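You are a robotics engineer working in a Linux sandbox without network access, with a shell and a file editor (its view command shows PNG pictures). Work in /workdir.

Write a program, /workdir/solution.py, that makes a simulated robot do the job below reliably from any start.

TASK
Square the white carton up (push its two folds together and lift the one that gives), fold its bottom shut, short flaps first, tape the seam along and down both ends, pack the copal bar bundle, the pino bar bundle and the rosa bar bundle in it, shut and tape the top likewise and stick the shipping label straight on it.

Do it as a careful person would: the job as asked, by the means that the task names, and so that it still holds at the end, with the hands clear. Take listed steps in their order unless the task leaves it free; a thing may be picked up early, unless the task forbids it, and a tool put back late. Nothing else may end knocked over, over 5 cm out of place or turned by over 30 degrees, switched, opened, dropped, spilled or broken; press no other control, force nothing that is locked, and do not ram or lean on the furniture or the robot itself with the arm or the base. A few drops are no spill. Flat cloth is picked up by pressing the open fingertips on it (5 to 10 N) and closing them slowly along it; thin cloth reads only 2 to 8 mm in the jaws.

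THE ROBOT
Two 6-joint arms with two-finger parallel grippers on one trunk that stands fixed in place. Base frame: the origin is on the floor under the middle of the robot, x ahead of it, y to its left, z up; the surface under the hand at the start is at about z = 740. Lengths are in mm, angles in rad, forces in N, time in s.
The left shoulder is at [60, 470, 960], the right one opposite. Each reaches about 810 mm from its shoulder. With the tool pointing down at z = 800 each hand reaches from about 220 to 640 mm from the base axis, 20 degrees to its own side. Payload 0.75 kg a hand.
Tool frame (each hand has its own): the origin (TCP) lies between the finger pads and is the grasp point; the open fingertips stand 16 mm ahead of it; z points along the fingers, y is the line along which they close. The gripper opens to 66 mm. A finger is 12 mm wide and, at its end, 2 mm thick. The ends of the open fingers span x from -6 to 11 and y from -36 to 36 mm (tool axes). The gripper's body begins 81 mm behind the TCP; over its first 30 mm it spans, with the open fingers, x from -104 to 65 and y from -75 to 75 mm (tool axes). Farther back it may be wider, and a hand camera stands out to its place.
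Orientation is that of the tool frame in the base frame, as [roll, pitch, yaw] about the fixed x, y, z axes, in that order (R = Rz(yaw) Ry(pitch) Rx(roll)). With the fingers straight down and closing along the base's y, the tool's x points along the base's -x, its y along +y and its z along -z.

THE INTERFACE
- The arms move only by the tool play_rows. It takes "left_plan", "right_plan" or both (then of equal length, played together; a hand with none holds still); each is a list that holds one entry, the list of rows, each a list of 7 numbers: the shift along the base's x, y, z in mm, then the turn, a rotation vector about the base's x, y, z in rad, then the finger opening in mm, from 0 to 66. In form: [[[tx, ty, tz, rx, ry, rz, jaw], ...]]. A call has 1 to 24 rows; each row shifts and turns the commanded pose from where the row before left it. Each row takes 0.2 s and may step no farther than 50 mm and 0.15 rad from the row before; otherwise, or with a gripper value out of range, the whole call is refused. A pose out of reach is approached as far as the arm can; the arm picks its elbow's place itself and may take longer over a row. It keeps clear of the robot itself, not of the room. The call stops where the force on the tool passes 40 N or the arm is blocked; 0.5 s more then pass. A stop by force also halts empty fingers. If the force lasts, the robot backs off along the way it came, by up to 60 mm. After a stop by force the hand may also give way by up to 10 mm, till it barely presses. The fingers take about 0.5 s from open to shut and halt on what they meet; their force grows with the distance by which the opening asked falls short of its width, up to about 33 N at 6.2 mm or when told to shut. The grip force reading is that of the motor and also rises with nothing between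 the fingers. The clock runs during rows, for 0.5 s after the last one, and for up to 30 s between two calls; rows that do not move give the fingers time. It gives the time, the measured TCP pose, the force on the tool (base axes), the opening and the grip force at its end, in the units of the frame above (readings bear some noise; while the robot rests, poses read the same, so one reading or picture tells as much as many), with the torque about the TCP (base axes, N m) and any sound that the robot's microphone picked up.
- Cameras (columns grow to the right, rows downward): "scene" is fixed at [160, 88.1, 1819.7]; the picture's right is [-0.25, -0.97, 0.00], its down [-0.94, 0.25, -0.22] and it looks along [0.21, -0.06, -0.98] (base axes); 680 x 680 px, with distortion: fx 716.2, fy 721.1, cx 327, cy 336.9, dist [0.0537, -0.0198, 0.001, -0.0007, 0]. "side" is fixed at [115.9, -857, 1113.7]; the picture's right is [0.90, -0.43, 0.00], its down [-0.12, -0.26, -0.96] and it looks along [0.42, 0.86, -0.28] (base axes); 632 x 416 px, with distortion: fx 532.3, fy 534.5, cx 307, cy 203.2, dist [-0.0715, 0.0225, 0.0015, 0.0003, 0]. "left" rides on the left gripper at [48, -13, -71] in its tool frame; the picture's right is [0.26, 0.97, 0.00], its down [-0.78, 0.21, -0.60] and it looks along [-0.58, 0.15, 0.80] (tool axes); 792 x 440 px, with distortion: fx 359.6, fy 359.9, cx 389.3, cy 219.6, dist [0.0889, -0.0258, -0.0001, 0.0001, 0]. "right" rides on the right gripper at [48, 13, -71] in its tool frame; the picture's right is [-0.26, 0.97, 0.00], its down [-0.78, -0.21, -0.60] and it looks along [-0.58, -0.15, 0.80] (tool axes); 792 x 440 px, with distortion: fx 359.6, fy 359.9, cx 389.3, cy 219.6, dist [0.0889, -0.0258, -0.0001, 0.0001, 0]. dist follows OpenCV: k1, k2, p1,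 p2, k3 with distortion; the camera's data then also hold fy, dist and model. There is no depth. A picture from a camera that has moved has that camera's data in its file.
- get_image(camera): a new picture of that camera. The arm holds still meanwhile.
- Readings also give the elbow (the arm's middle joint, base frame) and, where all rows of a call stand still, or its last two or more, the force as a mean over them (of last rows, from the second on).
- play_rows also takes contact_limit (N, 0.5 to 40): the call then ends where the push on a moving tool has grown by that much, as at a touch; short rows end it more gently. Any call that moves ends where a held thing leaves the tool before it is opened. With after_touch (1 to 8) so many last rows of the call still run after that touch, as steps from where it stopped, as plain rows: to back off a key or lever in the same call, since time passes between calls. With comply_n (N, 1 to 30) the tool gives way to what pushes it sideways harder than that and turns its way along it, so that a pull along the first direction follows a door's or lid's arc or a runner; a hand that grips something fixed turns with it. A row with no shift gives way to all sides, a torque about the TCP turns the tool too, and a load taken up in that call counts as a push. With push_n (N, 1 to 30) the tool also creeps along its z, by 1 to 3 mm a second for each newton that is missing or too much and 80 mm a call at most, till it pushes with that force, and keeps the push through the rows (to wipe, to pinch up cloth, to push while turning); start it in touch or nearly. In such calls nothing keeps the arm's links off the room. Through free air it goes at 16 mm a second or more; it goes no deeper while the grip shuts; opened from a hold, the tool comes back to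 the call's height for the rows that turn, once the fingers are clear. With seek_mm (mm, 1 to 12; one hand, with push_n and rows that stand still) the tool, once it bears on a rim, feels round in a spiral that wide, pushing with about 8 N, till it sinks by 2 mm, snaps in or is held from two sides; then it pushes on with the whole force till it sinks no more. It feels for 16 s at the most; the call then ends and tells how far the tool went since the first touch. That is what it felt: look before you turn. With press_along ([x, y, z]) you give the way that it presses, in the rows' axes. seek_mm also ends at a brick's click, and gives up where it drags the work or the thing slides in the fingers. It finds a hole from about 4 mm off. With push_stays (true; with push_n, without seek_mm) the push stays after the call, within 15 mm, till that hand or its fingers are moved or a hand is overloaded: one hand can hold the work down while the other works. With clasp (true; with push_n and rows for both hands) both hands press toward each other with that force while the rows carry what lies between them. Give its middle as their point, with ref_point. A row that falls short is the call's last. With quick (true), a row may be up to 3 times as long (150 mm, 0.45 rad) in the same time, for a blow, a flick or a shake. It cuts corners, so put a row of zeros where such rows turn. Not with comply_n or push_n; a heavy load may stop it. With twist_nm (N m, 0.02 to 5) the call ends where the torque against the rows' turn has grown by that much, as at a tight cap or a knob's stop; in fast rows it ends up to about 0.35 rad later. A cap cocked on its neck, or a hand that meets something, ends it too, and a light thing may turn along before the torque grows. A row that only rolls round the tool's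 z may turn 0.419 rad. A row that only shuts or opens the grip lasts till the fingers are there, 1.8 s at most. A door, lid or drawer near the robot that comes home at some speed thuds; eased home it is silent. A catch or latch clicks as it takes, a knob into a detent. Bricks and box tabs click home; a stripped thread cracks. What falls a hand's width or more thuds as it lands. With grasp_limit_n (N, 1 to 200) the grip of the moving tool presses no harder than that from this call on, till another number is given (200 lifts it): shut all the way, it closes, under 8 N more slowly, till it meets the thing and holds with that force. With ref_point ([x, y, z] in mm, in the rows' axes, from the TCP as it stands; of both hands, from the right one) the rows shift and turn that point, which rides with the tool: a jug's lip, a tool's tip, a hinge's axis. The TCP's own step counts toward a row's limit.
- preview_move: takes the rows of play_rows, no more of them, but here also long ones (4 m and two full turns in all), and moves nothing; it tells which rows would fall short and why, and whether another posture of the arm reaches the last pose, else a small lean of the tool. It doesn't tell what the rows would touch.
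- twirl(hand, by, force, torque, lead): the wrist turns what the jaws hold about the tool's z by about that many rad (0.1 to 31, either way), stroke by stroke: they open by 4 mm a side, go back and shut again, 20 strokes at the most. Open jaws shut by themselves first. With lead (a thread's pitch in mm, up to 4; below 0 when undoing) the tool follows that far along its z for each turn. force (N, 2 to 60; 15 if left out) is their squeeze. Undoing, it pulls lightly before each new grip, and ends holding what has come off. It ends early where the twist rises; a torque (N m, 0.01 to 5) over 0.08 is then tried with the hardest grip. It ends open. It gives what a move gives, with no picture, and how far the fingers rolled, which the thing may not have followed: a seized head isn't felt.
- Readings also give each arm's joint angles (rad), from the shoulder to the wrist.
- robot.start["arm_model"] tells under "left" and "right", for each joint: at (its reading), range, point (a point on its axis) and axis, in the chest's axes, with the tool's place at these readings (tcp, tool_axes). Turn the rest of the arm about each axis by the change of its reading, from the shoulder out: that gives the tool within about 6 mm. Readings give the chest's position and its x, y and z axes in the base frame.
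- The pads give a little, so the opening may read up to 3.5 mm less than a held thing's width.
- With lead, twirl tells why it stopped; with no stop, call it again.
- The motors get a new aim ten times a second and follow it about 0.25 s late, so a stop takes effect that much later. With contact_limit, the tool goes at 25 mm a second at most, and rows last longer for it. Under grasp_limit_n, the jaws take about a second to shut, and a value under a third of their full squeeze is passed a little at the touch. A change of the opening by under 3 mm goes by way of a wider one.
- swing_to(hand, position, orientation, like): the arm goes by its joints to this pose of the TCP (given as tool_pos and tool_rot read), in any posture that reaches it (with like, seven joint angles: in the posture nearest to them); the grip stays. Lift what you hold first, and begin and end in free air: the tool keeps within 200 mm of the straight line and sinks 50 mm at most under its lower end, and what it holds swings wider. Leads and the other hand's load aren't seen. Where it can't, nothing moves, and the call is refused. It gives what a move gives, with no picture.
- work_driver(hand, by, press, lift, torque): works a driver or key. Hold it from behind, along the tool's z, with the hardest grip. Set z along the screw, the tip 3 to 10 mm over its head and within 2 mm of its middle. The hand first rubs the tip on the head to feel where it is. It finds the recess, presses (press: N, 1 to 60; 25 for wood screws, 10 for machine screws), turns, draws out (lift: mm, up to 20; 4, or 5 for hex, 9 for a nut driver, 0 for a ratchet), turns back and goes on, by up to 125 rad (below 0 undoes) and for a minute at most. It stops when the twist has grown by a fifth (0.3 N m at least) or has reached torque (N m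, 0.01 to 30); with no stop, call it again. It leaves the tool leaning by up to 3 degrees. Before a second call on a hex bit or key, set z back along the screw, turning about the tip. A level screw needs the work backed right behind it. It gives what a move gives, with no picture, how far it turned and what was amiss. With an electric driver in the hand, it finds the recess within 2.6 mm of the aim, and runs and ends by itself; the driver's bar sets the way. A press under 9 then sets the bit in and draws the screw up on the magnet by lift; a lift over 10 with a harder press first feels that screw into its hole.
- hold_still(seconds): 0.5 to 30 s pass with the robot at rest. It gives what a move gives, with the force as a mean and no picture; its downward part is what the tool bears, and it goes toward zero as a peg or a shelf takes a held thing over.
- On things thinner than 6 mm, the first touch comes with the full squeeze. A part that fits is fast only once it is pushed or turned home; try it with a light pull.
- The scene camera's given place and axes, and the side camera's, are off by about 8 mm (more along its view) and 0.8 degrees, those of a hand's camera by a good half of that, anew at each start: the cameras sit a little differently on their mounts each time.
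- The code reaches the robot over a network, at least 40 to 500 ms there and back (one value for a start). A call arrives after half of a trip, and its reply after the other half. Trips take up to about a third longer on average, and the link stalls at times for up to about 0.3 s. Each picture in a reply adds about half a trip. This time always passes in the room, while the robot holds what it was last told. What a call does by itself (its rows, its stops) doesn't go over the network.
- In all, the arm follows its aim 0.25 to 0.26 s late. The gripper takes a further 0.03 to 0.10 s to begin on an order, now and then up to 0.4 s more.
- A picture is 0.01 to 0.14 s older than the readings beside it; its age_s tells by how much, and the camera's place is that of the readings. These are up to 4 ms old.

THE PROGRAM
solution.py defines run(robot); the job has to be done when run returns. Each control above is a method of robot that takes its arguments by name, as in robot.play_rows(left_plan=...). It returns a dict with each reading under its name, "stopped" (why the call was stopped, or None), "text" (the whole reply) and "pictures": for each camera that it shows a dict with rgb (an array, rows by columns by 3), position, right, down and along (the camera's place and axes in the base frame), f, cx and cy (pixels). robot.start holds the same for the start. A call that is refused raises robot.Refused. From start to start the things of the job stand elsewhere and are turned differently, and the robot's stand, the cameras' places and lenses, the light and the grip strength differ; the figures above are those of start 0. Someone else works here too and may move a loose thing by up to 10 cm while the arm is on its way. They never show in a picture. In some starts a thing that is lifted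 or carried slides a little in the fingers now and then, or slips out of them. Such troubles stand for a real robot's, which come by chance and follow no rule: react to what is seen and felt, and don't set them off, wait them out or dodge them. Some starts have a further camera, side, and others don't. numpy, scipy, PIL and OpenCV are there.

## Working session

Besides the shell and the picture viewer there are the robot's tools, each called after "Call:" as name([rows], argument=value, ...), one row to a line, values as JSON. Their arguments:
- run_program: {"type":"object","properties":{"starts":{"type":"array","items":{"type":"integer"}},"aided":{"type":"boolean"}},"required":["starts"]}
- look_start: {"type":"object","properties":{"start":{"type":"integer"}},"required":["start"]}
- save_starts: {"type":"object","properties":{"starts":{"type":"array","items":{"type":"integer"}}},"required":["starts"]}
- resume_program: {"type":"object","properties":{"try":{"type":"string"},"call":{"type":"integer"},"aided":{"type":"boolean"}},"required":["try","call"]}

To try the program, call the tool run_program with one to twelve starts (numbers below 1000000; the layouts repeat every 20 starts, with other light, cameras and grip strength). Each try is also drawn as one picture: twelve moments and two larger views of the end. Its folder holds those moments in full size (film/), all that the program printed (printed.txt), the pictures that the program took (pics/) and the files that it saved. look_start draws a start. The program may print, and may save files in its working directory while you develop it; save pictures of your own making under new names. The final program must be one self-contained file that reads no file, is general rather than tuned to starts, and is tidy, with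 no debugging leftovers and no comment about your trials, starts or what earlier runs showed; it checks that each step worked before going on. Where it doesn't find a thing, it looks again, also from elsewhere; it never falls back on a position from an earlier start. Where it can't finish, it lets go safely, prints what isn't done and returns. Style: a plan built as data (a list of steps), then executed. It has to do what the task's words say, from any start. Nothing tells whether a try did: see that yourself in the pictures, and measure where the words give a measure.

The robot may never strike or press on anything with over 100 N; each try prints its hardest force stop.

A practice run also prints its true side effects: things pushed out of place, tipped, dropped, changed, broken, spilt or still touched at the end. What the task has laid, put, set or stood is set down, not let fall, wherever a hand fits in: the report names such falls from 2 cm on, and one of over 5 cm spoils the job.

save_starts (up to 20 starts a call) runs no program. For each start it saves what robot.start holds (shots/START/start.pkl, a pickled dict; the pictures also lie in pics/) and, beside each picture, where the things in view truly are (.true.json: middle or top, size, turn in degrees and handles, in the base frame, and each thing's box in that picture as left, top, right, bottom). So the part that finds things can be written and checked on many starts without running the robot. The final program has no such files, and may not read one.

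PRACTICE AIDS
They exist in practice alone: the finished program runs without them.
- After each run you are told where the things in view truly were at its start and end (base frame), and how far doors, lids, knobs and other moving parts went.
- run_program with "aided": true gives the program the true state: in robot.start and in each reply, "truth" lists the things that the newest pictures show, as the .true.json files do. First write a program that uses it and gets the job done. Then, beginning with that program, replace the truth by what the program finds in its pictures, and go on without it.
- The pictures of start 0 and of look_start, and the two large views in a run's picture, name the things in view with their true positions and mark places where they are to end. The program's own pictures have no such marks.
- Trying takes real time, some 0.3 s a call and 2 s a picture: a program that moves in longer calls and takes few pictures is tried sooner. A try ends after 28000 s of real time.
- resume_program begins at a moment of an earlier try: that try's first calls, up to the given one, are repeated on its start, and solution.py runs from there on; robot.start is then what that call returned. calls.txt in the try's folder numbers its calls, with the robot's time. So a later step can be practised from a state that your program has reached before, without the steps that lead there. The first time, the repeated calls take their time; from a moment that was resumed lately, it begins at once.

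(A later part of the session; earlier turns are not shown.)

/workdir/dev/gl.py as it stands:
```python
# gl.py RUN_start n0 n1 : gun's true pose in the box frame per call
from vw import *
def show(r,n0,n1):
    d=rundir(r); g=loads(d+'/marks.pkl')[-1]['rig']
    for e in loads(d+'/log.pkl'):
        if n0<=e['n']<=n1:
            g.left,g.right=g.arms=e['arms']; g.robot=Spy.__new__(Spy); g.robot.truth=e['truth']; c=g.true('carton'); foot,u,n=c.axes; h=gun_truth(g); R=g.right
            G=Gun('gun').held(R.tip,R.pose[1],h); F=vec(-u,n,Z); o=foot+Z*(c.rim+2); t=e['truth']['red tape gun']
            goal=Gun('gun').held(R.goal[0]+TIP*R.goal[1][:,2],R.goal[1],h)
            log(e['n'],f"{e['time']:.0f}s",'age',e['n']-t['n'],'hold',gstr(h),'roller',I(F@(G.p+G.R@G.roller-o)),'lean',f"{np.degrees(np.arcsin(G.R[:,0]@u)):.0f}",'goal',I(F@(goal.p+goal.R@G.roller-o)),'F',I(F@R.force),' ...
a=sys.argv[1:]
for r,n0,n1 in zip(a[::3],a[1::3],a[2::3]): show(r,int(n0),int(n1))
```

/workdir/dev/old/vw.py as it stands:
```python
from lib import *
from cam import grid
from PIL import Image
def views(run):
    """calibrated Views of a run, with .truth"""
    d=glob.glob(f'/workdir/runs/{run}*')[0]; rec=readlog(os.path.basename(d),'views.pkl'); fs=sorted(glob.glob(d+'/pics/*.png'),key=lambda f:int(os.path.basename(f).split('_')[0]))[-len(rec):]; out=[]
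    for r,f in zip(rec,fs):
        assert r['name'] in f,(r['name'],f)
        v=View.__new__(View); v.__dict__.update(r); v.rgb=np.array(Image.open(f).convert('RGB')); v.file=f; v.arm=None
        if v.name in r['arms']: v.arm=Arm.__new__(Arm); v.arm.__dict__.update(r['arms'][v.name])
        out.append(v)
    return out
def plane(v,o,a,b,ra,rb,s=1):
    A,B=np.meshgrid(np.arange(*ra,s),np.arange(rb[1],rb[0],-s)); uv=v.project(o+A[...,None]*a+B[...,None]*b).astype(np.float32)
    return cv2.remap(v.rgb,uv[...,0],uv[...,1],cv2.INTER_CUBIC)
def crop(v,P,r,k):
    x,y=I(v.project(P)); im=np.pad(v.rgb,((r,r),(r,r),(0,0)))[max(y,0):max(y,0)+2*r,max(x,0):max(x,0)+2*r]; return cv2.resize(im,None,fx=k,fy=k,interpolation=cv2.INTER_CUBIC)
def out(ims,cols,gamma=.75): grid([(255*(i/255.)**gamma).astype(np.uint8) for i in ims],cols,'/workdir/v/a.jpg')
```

```bash
cd /workdir/dev; export OMP_NUM_THREADS=1; python3 gl.py 066_50 183 192 066_50 289 298 064_41 239 249| cut -c1-200
```

```text
184 428s age 0 hold [39 -1 -15]/48.9/-4.4 roller [-123 -4 -37] lean -45 goal [-60 -4 -1] F [-5 1 -7] push [3 0 -6] w 22.3 | L [34 -10 7] [0 1 14] [347 -153 -52] k-90 z114 o88 f[90 90 90 90] 1
185 434s age 0 hold [37 -4 -16]/46.3/-12.0 roller [-122 -12 -20] lean 5 goal [-90 -10 -9] F [-11 3 -2] push [3 0 -6] w 25.8 | L [34 -10 7] [1 -1 15] [346 -153 -52] k-90 z114 o88 f[90 90 90 90] 2
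186 435s age 0 hold [35 -3 -19]/46.1/-7.5 roller [-125 -2 -18] lean -4 goal [-125 2 -8] F [-2 4 -3] push [3 0 -6] w 23.1 | L [-19 -7 36] [1 1 -1] [313 -114 -59] k-90 z114 o87 f[58 89 54 89] 0
187 439s age 0 hold [35 -2 -19]/46.0/-3.6 roller [-125 4 -15] lean -9 goal [-127 8 -4] F [0 3 -4] push [3 0 -6] w 22.3 | L [-31 72 -27] [-2 1 2] [297 -105 -60] k-90 z114 o88 f[53 88 53 88] 0
188 444s age 0 hold [33 -1 -22]/46.0/-0.8 roller [-126 -9 -1] lean 38 goal [-130 -4 -39] F [-6 0 -5] push [-5 3 -2] w 21.6 | L [-157 104 -30] [0 0 0] [252 50 -83] k-90 z114 o90 f[53 87 52 87] 0
189 448s age 0 hold [32 0 -23]/46.4/-4.8 roller [-151 27 -15] lean 53 goal [-145 17 -28] F [2 -1 6] push [-5 3 -2] w 22.5 | L [-156 123 -32] [0 0 0] [246 57 -88] k-90 z114 o91 f[42 88 74 89] 0 snap
190 452s age 0 hold [31 -1 -22]/44.9/-1.0 roller [-148 17 -55] lean 18 goal [-147 15 -55] F [5 0 -4] push [-3 2 0] w 21.6 | L [-163 129 -32] [1 -1 1] [243 66 -89] k-90 z114 o90 f[42 87 53 87] 0
191 454s age 0 hold [30 -1 -22]/44.7/-0.9 roller [-122 -27 40] lean 3 goal [-124 -26 40] F [-1 -1 -6] push [0 0 0] w 21.6 | L [-193 129 -33] [2 -2 0] [242 97 -89] k-90 z114 o90 f[42 87 52 86] 0
192 457s age 0 hold [30 -1 -21]/44.6/-1.0 roller [-123 -27 41] lean 3 goal [-124 -26 39] F [1 0 -5] push [0 0 0] w 21.6 | L [-102 130 101] [-3 5 -1] [242 98 -89] k-89 z115 o90 f[42 87 52 86] 0
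290 659s age 0 hold [47 -1 -18]/47.5/-2.3 roller [-123 -4 -22] lean -48 goal [-53 -5 9] F [-4 -1 -6] push [3 0 -6] w 21.8 | L [37 -5 7] [-3 0 13] [337 -149 -45] k-90 z114 o89 f[90 90 90 90] 2
291 664s age 0 hold [47 -1 -19]/45.0/-0.9 roller [-43 -13 13] lean -13 goal [-49 -14 11] F [-3 3 3] push [3 0 -6] w 21.6 | L [37 -5 7] [-4 -1 13] [337 -149 -45] k-90 z114 o89 f[90 90 90 90] 3
292 666s age 0 hold [47 -1 -18]/45.5/-0.6 roller [-42 -11 13] lean -13 goal [-49 -12 10] F [-2 2 3] push [3 0 -6] w 21.6 | L [36 -5 37] [1 0 -2] [337 -148 -45] k-90 z114 o89 f[90 90 90 90] 0
293 669s age 0 hold [47 -1 -18]/45.5/-0.6 roller [-42 -11 13] lean -13 goal [-49 -12 10] F [-2 3 3] push [3 0 -6] w 21.6 | L [21 52 8] [-4 -1 19] [336 -149 -45] k-90 z114 o89 f[90 90 90 90] 0
294 674s age 0 hold [46 -1 -21]/45.4/-0.6 roller [126 -13 5] lean 47 goal [119 -13 -36] F [-5 -2 -5] push [-6 0 -2] w 21.6 | L [21 52 7] [-3 -1 20] [336 -149 -45] k-90 z114 o89 f[90 90 90 90] 1 snap
295 678s age 0 hold [46 0 -21]/45.5/-0.3 roller [120 -11 -42] lean 67 goal [119 -13 -37] F [5 -1 -2] push [-6 0 -2] w 21.6 | L [21 53 7] [-2 -1 19] [336 -149 -45] k-90 z114 o89 f[90 90 90 90] 0
296 682s age 0 hold [46 -1 -20]/45.5/0.8 roller [129 -13 -41] lean 21 goal [122 -12 -44] F [6 4 -3] push [-4 0 0] w 21.8 | L [22 53 7] [-2 1 19] [336 -149 -45] k-90 z114 o89 f[90 90 90 90] 0 snap
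297 684s age 0 hold [47 -1 -20]/44.6/0.5 roller [185 -15 56] lean 4 goal [185 -15 55] F [0 1 -5] push [0 0 0] w 21.8 | L [21 53 7] [-1 0 19] [336 -149 -45] k-90 z114 o89 f[90 90 90 90] 0
298 687s age 0 hold [46 -1 -20]/44.5/0.4 roller [185 -15 58] lean 4 goal [185 -15 54] F [0 1 -6] push [0 0 0] w 21.8 | L [90 122 100] [-5 0 0] [336 -149 -45] k-90 z114 o89 f[90 90 90 90] 0
240 404s age 0 hold [43 -2 -17]/49.5/-1.8 roller [-121 1 -6] lean -48 goal [-56 3 6] F [-4 -1 -7] push [3 0 -6] w 21.8 | L [35 2 7] [-5 2 14] [378 -153 -46] k-90 z114 o90 f[90 90 90 91] 2
241 409s age 0 hold [43 -2 -18]/49.2/0.0 roller [-45 1 12] lean -13 goal [-51 1 8] F [-2 4 4] push [3 0 -6] w 21.8 | L [35 2 7] [-7 0 14] [378 -153 -46] k-90 z114 o90 f[90 90 90 91] 2
242 410s age 0 hold [43 -3 -18]/49.2/-0.0 roller [-46 0 12] lean -13 goal [-52 1 8] F [-2 3 4] push [3 0 -6] w 21.8 | L [36 -5 35] [0 -1 -1] [377 -152 -46] k-90 z114 o90 f[90 90 90 91] 0
243 413s age 0 hold [43 -2 -18]/49.2/-0.0 roller [-46 0 12] lean -13 goal [-52 0 8] F [-2 3 2] push [3 0 -6] w 21.8 | L [16 54 8] [0 0 18] [377 -152 -46] k-90 z114 o90 f[90 90 90 91] 0
244 418s age 0 hold [41 -2 -20]/49.5/-0.8 roller [117 -2 5] lean 47 goal [109 2 -34] F [-4 -4 -6] push [-6 0 -2] w 21.8 | L [16 54 8] [0 0 20] [378 -152 -46] k-90 z114 o90 f[90 90 90 91] 3
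245 422s age 0 hold [40 -1 -19]/49.4/1.7 roller [120 0 -47] lean 65 goal [114 1 -43] F [9 0 0] push [-6 0 -2] w 22.0 | L [17 53 8] [4 2 17] [378 -152 -46] k-90 z114 o90 f[90 90 90 91] 2
246 425s age 0 hold [41 -2 -19]/49.3/3.2 roller [132 1 -45] lean 19 goal [124 1 -49] F [7 3 -1] push [-4 0 0] w 22.1 | L [17 53 8] [4 0 17] [379 -153 -46] k-90 z114 o90 f[90 90 90 91] 0 snap
247 427s age 0 hold [41 -3 -19]/49.1/2.5 roller [186 -1 49] lean 2 goal [187 2 52] F [-3 -4 -8] push [0 0 0] w 22.1 | L [17 53 8] [3 0 16] [379 -153 -46] k-90 z114 o90 f[90 90 90 91] 0
248 429s age 0 hold [42 -3 -19]/49.5/2.0 roller [184 1 50] lean 3 goal [185 3 51] F [-3 -4 -7] push [0 0 0] w 22.1 | L [91 119 99] [-5 0 0] [379 -153 -46] k-90 z114 o90 f[90 90 90 91] 0
249 434s age 0 hold [40 -1 -20]/48.9/1.8 roller [-429 -141 -14] lean 41 goal [-435 -147 -29] F [0 0 -3] push [0 0 0] w 22.1 | L [93 120 98] [-4 1 0] [379 -153 -46] k-90 z114 o90 f[90 90 90 91] 0
```

```bash
cd /workdir/dev && ls && wc -l src/* && cat src/65_flaps*
```

```text
__pycache__
cam.py
cl.py
dry.py
e61.py
e65.py
ed.py
gl.py
harness.py
lay.py
layouts.pkl
lib.py
lo.py
mk.py
mm.py
o
old
p
p1.py
pen.py
pt.py
show.py
src
surveys
sv.py
t1.py
t2.py
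t3.py
up.py
vw.py
  114 src/00_head.py
   63 src/05_shapes.py
   97 src/10_arm.py
  159 src/20_cam.py
  213 src/30_rig.py
  204 src/35_room.py
  244 src/40_things.py
  181 src/45_sight.py
   73 src/50_start.py
  103 src/55_bundles.py
  184 src/60_carton.py
  262 src/65_flaps.py
  140 src/70_plan.py
 2037 total
# ---------------------------------------------------------------- steps: the flaps

@Motion("spread a long flap", (30, 40, 48), (0, 25, -25, 50, 75), (0, 90, -90))
def spreading(rig, arm, tilt, swivel, roll):
    carton = rig.carton
    outward = carton.axes[2] * arm.side
    R = leaning(level(swivel) @ -outward, tilt, -Z * arm.side) @ level(roll)

    def at(angle, force=0, gap=6, up=0, **way):
        point, normal = carton.on_flap(outward, -angle, 48)
        return Way(tip=point - gap * normal + Z * up, R=R, jaw=0, push=normal * force, speed=80, **way)

    yield {arm: [at(0, 0, 28, 70, hop=True), at(0, 0, 28), at(0, 0, 14), at(20, 4, 9),
                 *(at(angle, 7) for angle in (40, 55, 70, 85, 98)), stay(8, leaves=carton.folded(LONG, -85)),
                 at(80, 3), at(60, 0, 15), at(60, 0, 15, 90, leaves=carton.folded(LONG, -49))]}


def spread_long_flaps(rig):
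    """Bend the long flaps outward, so that the hand fits between them."""
    if rig.carton.folds[LONG].max() > -35:
        rig.go({arm: spreading.plan(rig, arm)[0][arm] for arm in rig.arms})
        locate(rig, "carton")
    check(rig.carton.folds[LONG].max() < -35, "the long flaps do not stay apart")


@Motion("fold the short flaps", (25, 30), (10, 14, 18), (5, 10, 0))
def short_folding(rig, left_tilt, last_tilt, right_tilt):
    def route(arm):
        outward = -u * arm.side

        def at(angle, force=0, up=0, **way):
            depth = 21 if arm is rig.left else 36   # any deeper, the hand would meet the long flaps
            point, normal = carton.on_flap(outward, angle, depth / max(-cos(angle), depth / 47))
            R = leaning(-u, right_tilt, -n)
            if arm is rig.left:   # its fingers' straight flank faces the flap
                R = leaning(u, np.interp(angle, (90, 138), (left_tilt, last_tilt)), -u)
                point += outward * 0.4 * up - 2 * normal - R[:, 0] * np.interp(angle, (40, 80), (-3, 8))
            return Way(tip=point + 4 * normal + Z * up, R=R, jaw=0, push=-normal * force, **way)

        begin = min(carton.fold(outward), 0) - 22
        return [at(begin, up=70, hop=True), at(begin),
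                *(at(angle, min(5, angle / 12), speed=70) for angle in (0, 20, 40, 60, 75, 90, 105, 120)),
                at(138, 7, speed=40), at(155, 9, speed=30), stay(52),
                at(115, 2), at(90), at(90, up=110, leaves=carton.folded(SHORT, 88))]

    carton, (_, u, n) = rig.carton, rig.carton.axes
    yield {arm: route(arm) for arm in rig.arms}


def fold_short_flaps(rig):
    """Fold both short flaps far into the carton, so that they spring back to level."""
    if rig.carton.folds[LONG].max() < 25:
        rig.go(*short_folding.plan(rig))
        locate(rig, "carton")
        check(rig.carton.folds[SHORT].min() > 80, "the short flaps do not stay down")


@Motion("fold the long flaps", (-35, -25, -45), (30, 45, 15), (35, 42))
def long_folding(rig, left_swivel, right_swivel, tilt):
    carton, (_, u, n) = rig.carton, rig.carton.axes
    lean = level(left_swivel) @ u

    def at(arm, angle, force=0, up=0, out=0, roll=22, speed=60, **way):
        outward = n * arm.side
        point, normal = carton.on_flap(outward, angle, 47)
        thick = np.interp(angle, (0, 90), (1, 6.5) if arm is rig.left else (8, 4))
        tip = point - 20 * u + thick * normal + Z * up + outward * out
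        if arm is rig.left:   # one finger folds; in the end the other holds the near flap too
            R = turn(lean, -roll) @ leaning(lean, tilt, -Z)
            return Way(tip=tip - 28 * R[:, 1], R=R, jaw=54, push=-normal * force, speed=speed, **way)
        return Way(tip=tip, R=leaning(level(right_swivel) @ n, 35, Z), jaw=0, push=-normal * force, speed=speed, **way)

    def route(arm):
        rest = min(carton.fold(n * arm.side), 0)
        begin = rest - 20
        out = 30 * (begin < -35)
        return [at(arm, begin, 0, 85, out, hop=True), at(arm, begin, 0, 0, out, speed=150),
                at(arm, begin, speed=150),
                *(at(arm, angle, min(9, (angle - rest) / 8)) for angle in (rest, rest / 2, 0, 20, 40, 60, 75, 90, 90))]

    yield {arm: route(arm) for arm in rig.arms}
    yield {rig.left: [at(rig.left, 90, 7, roll=5, speed=80), at(rig.left, 90, 16, roll=0, speed=80),
                      stay(leaves=carton.folded(slice(4), 90))]}
    yield {rig.right: [Way(by=20 * Z - 20 * n), Way(by=70 * Z - 70 * n)]}


def fold_long_flaps(rig):
    """Fold both long flaps shut; the left hand goes on holding them."""
    rig.go(*long_folding.plan(rig))
    check(rig.left.tip[2] < TABLE + rig.carton.rim + 15, "the long flaps do not shut")
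    locate(rig, "carton", free=[rig.right])
    check(rig.carton.folds[LONG].min() > 78, "a long flap stands open")


# ---------------------------------------------------------------- steps: tape and label

SWIVELS = 0, -3, 3, -6, 6, -9, 9, -12, 12


def on_handle(gun, swivel):
    """Where the TCP and the tool are when they take the lying gun, and the direction to its head."""
    ahead = heading(gun.yaw + swivel)
    return gun.p + gun.R @ (40, 0, -4), frame(-Z, ahead), ahead


@Motion("take the tape gun", SWIVELS, (0.7, 0.4), touches=("gun",))
def gun_taking(rig, swivel, reach):
    p, R, ahead = on_handle(rig.things["gun"], swivel)
    yield {rig.right: [Way(p + 110 * Z, R, 50, hop=True)]}
    yield {rig.right: [Way(p + 15 * Z), Way(p, rows=3), stay()]}
    yield {rig.right: [stay(6, jaw=0)]}
    yield {rig.right: [*(Way(p + 200 * (Z * sin(a) + ahead * reach * (1 - cos(a))), speed=100)
                         for a in (15, 30, 45, 60)), Way(by=30 * Z, speed=100), stay(2)]}
    yield {rig.right: [stay(3), Way(p + 270 * Z)]}


def take_gun(rig):
    """Lift the gun in a light grip, so that it swings head down till its handle meets the hand."""
    arm, gun = rig.right, rig.things["gun"]
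    down, shut, lift, tighten = approach(rig, "gun", gun_taking, free=[arm])
    rig.go(down)
    rig.go(shut, grasp_limit_n=13)
    check(17 < arm.width < 26, "the gun is not in the hand")
    arm.carried = 3.5, (vec(105, 15, 0) - gun.hold[0]) @ gun.hold[1] + TIP * Z
    rig.go(lift)
    rig.go(tighten, grasp_limit_n=200)
    check(17 < arm.width < 26, "the gun is not in the hand")


@Motion("lay the tape gun back", SWIVELS, (1, 0.6))
def gun_laying(rig, swivel, reach):
    gun = rig.things["gun"]
    p, R, ahead = on_handle(gun, swivel)
    p = p - 8 * ahead
    yield {rig.right: [gun.held(p + 244 * Z + 80 * reach * ahead, R, gun.hold).brought(gun.hold, hop=True),
                       *(Way(p + 205 * (Z * sin(a) + ahead * reach * (1 - cos(a))) + Z * a / 2, speed=80)
                         for a in (55, 45, 35, 25, 15, 7, 0)), stay()]}
    yield {rig.right: [stay(4, jaw=50, leaves=gun), Way(by=120 * Z)]}


def return_gun(rig):
    arm, gun = rig.right, rig.things["gun"]
    if arm.carried[0]:
        lower, leave = gun_laying.plan(rig.supposing(gun.placed(*gun.home)))
        rig.go(lower)
        arm.carried = 0.0, Z
        rig.go(leave)
        locate(rig, "gun", rig.glance(arm), [arm])


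# The roller's place along the seam and over the lid, the gun's lean, its push along and up, and the speed.
STROKE_START = -150, 30, 5, 0, 0, 100
STROKE = (((-136, -48, -52, 0, 0, 100), (-116, -48, -52, 6, 0, 30), (-116, 6, -52, 6, 2, 25),
           (-111, 16, -42, 5, 2, 30), (-104, 17, -32, 4, 1, 30), (-98, 15, -24, 3, 0, 30),
           (-95, 11, -20, 2, -6, 30), (-50, 11, -12, 3, -6, 40)),
          ((20, 11, -12, 2, -6, 50), (90, 11, 25, 2, -6, 50), (110, 11, 35, 2, -5, 25), (128, 8, 55, 0, 0, 30),
           (131, -11, 68, 0, 0, 30), (117, -11, 68, -6, 0, 25), (117, -35, 68, -6, -2, 25)),
          ((115, -42, 40, -5, 0, 40), (116, -42, 24, -4, 0, 40)),
          ((160, -30, 10, 0, 0, 80), (180, 55, 5, 0, 0, 100)))


@Motion("tape the seam", (0, 4, -4, 8, -8), (-60, -45), (48, 40))
def taping(rig, cant, swivel, tilt):
    carton, gun, (foot, u, n) = rig.carton, rig.things["gun"], rig.carton.axes
    lid = foot + Z * (carton.rim + 2)

    def at(along, up, lean, push, lift, _):
        R = turn(u, cant) @ frame(-n, u * sin(lean) - Z * cos(lean))
        there = changed(gun, p=lid - u * along + Z * up - R @ gun.roller, R=R)
        return there.brought(gun.hold, push=Z * lift - u * push, speed=240)

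    def stretch(*stages):
        route = []
        for a, b in zip(stages, stages[1:]):
            d = vec(b) - a
            count = int(max(norm(d[:2]) / (0.2 * b[5]), abs(d[2]) / 5, norm(d[3:5]) / 2)) + 1
            route += [at(*(a + t * d)) for t in fractions(count)]
        return {rig.right: route + [stay()]}

    beside = lid + 54 * n - 20 * u + 5 * Z
    yield {rig.right: [changed(at(*STROKE_START), hop=True)]}
    yield stretch(STROKE_START, STROKE_START, *STROKE[0])
    yield {rig.left: [Way(tip=beside + 25 * Z, R=leaning(level(swivel) @ u, tilt, -Z), jaw=0, speed=90),
                      Way(tip=beside + 2 * Z, speed=90), Way(tip=beside, push=-20 * Z, rows=2, leaves=carton)]}
    for before, stages in zip(STROKE, STROKE[1:]):
        yield stretch(before[-1], *stages)


def tape_seam(rig):
    """Roll the tape up the right end, along the seam and down the left end, and cut it there."""
    left, right = rig.arms
    rig.go(taping.plan(rig)[0], {left: [Way(push=-22 * Z)]})
    gun = rig.things["gun"]
    hold = grip_on(rig, right, "gun", gun.hold, (8, 3, 8, 0, 5, 1), rig.arms)
    check(hold, "the gun does not hang as it should")
    rig.note(changed(gun, hold=hold))
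    _, begin, *rest = taping.plan(rig)
    rig.go(begin, {left: [Way(by=25 * Z, speed=90)]}, *rest, {left: [Way(by=30 * Z), Way(by=60 * Z + 100 * Y)]})


def shows_tape(views, carton, point, normal):
    """Whether the carton's face is much less blue at a point than to its sides, in most views of it."""
    points, votes = point + np.outer((0, 42, -42), carton.axes[2]), 0
    for view in views:
        if view.shows(points).all() and unit(view.p - point) @ normal > 0.25:
            red, _, blue = view.colours(points).T
            blueness = blue / red
            votes += np.sign(0.75 * blueness[1:].max() - blueness[0]) * (unit(view.p - point) @ normal) ** 2
    return votes > 0


def check_tape(rig):
    foot, u, _ = rig.carton.axes
    rig.go({arm: viewing.plan(rig, arm, foot + Z * rig.carton.rim - u * arm.side * 70, swivel)[0][arm]
            for arm, swivel in zip(rig.arms, (15, -60))})
    views = locate(rig, "carton", rig.glance(*rig.arms))
    carton, (foot, u, _) = rig.carton, rig.carton.axes
    lid = foot + Z * (carton.rim + 2)
    spots = [(lid + u * along, Z) for along in range(-100, 101, 20)]
    spots += [(lid + out * (END + 2) - Z * down, out) for out in (u, -u) for down in (12, 30, 49)]
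    check(all(shows_tape(views, carton, *spot) for spot in spots), "the tape has gaps")


def label_laying(rig, grip):
    """Phases that lay the label on the front top flap, far edge first, and press it on."""
    carton, (left, right), (foot, u, n) = rig.carton, rig.arms, rig.carton.axes
    middle = foot - carton.R[:, 2] * 30 + Z * (carton.rim + 2)
    flat = Label("label", middle, frame(Z, u)).gripped(grip)
    span = 45 - grip[0][0]

    def arc(angle, up=0, **way):
        return Way(tip=flat.tip + span * (u * (1 - cos(angle)) + Z * sin(angle)) + Z * up, R=flat.R, **way)

    def over(along, up, force=0, **way):
        return Way(tip=middle + u * along + Z * up, R=leaning(-u, 12, -Z), jaw=30, push=-Z * force, speed=80, **way)

    yield {left: [arc(36, 55, hop=True), arc(36, 8), stay(2), *(arc(angle, speed=30) for angle in (34, 25, 15, 5))],
           right: [over(110, 70, hop=True)]}
    yield {right: [over(25, 25), over(25, 2), over(25, -1, 10), stay(2, leaves=carton)]}
    yield {left: [Way(by=4 * Z, jaw=8), stay(2), Way(by=4 * Z - 30 * u, speed=30), Way(by=30 * Z - 30 * u, speed=60),
                  Way(by=80 * Z + 100 * Y)]}
    yield {right: [way for along in (0, -20, -38, 38) for way in
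                   (Way(by=12 * Z, speed=80), over(along, 10), over(along, -1, 10), stay(2))] + [Way(by=100 * Z)]}


@Motion("stick the label on", (0, -15, 15, -30, -45), (65, 58), (1, -1), touches=("feeder", "carton"))
def labelling(rig, swivel, tilt, sense):
    label = rig.things["feeder"].label
    toward = heading(swivel)
    grip, back = (vec(-31, 0, 0), leaning(toward, tilt, np.cross(Z, toward) * sense)), -label.R @ toward
    yield {rig.left: [label.gripped(grip, 35 * back + 80 * Z, jaw=26, hop=True)]}
    yield {rig.left: [label.gripped(grip, 32 * back), label.gripped(grip, rows=4), stay(), stay(4, jaw=0),
                      Way(by=15 * Z + 5 * back, speed=30), Way(by=40 * Z + 30 * back, speed=40), Way(by=70 * Z)]}
    yield from label_laying(rig, grip)


def stick_label(rig):
    rig.park(rig.right)
    rig.go(*approach(rig, "feeder", labelling))
    locate(rig, "carton")
```

```bash
cd /workdir/dev && cat src/70_plan*
```

```text
# ---------------------------------------------------------------- where the carton is worked on

class Station:
    """A kind of work on the carton: about where the arms do it best, and the motions that it takes."""

    offsets = vec(mixes((0, 18, -18, 36, -36, 55), (0, -18, 18, -36, 36, -60, -90), (0, -6, 6, -12, 12)))

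    def __init__(self, usual, motions):
        self.usual, self.motions = vec(usual), motions

    def margin(self, rig, mover, place, enough):
        def rooms():
            yield there.carton.foot[0] - rig.bench_front - 40
            yield clearance(there.carton, rig.blocks("carton") + [STAND]) - 5
            for motion, *arguments in self.motions(there):
                yield motion.room(there, *arguments, enough=enough)
            if mover:
                yield mover.room(rig, place, enough=enough - 5) + 5

        there = rig.supposing(rig.carton.placed(*place))
        return least(rooms(), enough)

    def best_place(self, rig, mover=None):
        """The place with the most room, among those that the mover can bring the carton to, and that room."""
        return best(functools.partial(self.margin, rig, mover), self.usual + self.offsets, -4)


SQUARING = Station((395, -100, -84), lambda rig: [(squaring,), (upending, TAPING.usual)])
TAPING = Station((355, -150, -40), lambda rig: [(short_folding,), (long_folding,), (taping,)])
TURNING = Station((350, -110, -62), lambda rig: [(turning,)])
PACKING = Station((347, -100, -62), lambda rig: [(parting,), *((spreading, arm) for arm in rig.arms),
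                                                 *((fetching, name, slot(rig, name))
                                                   for name in BUNDLES if name in rig.things)])
LABELLING = Station((368, -135, -55), lambda rig: [(labelling,)])


def bring(rig, station):
    """Move the carton, unless it is square and there is room for the work where it is."""
    for attempt in range(3):
        carton = rig.carton
        room = station.margin(rig, None, carton.place, -4)
        square = not carton.stands or abs(carton.opened - 90) < (5, 6, 7)[attempt]
        if square and room > (4, 1, -3)[attempt] or not (carton.flat or carton.stands):
            return
        mover = dragging if carton.flat else carrying if np.abs(carton.folds[SHORT]).max() < 35 else clasping
        place, more = station.best_place(rig, mover)
        if square and room > max(more - 3, -3):
            return
        check(more > -3, "there is no room for the carton")
        check(attempt < 2, "the carton does not stay where it is put")
        rig.go(*approach(rig, "carton", mover, place))
        locate(rig, "carton")


# ---------------------------------------------------------------- the plan

class Step:
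    """What is to be done, how, and how many steps before it are to be done again if it fails."""

    def __init__(self, title, action, *arguments, back=0):
        self.title, self.action, self.arguments, self.back = title, action, arguments, back


def shutting(end):
    return [Step(f"place the carton to shut its {end}", bring, TAPING),
            Step(f"fold the short {end} flaps", fold_short_flaps, back=1),
            Step(f"fold the long {end} flaps", fold_long_flaps, back=2),
            Step(f"take the tape gun for the {end}", take_gun, back=1),
            Step(f"tape the {end}", tape_seam, back=4),
            Step(f"lay the tape gun back after the {end}", return_gun),
            Step(f"check the tape on the {end}", check_tape, back=6)]


PLAN = [Step("calibrate the arms and cameras", calibrate),
        Step("find the things", survey, back=1),
        *(Step(f"lay the {name} bundle aside", make_room, name) for name in BUNDLES[::-1]),
        Step("place the flat carton", bring, SQUARING),
        Step("square the carton", square_up, back=1),
        Step("stand the carton bottom up", stand_up),
        *shutting("bottom"),
        Step("place the carton to turn it over", bring, TURNING),
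        Step("turn the carton over", turn_over),
        Step("place the carton to pack it", bring, PACKING),
        Step("spread the long top flaps", spread_long_flaps, back=1),
        Step("pack the copal bundle", pack, "copal"),
        Step("pack the pino bundle", pack, "pino"),
        Step("part the packed bundles", part_bundles),
        Step("pack the rosa bundle", pack, "rosa"),
        *shutting("top"),
        Step("place the carton to label it", bring, LABELLING),
        Step("stick the label on", stick_label)]
TRIES = 3


def let_go(rig):
    """Lay down what the hands hold, and take them clear."""
    for arm in rig.arms:
        if arm.width < 10:
            arm.carried = 0.0, Z
        rig.go({arm: [Way(jaw=None if arm.carried[0] else min(arm.width + 10, 66), rows=3),
                      Way(*within_reach(arm, arm.goal[0] + 30 * Z - 30 * arm.goal[1][:, 2], arm.goal[1]), speed=60)]},
               grasp_limit_n=200)
    return_gun(rig)
    rig.park(*rig.arms)


def attempt(rig, title, action, *arguments):
    try:
        action(rig, *arguments)
    except Trouble as trouble:
        print(f"Could not {title}: {trouble}.")
        return False
    return True


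def recover(rig):
    any(attempt(rig, "take the hands clear", let_go) for _ in range(TRIES))
    if rig.bare is not None:
        attempt(rig, "find the carton again", locate, "carton")


def execute(rig, index=0):
    failures = collections.Counter()
    while index < len(PLAN):
        step = PLAN[index]
        if attempt(rig, step.title, step.action, *step.arguments):
            index += 1
            continue
        recover(rig)
        failures[step] += 1
        if failures[step] == TRIES:
            print("Not done: " + "; ".join(step.title for step in PLAN[index:]) + ".")
            return
        index -= step.back
    if attempt(rig, "take the hands clear", let_go):
        print("The carton is packed, taped and labelled.")


def run(robot):
    execute(Rig(robot))
```

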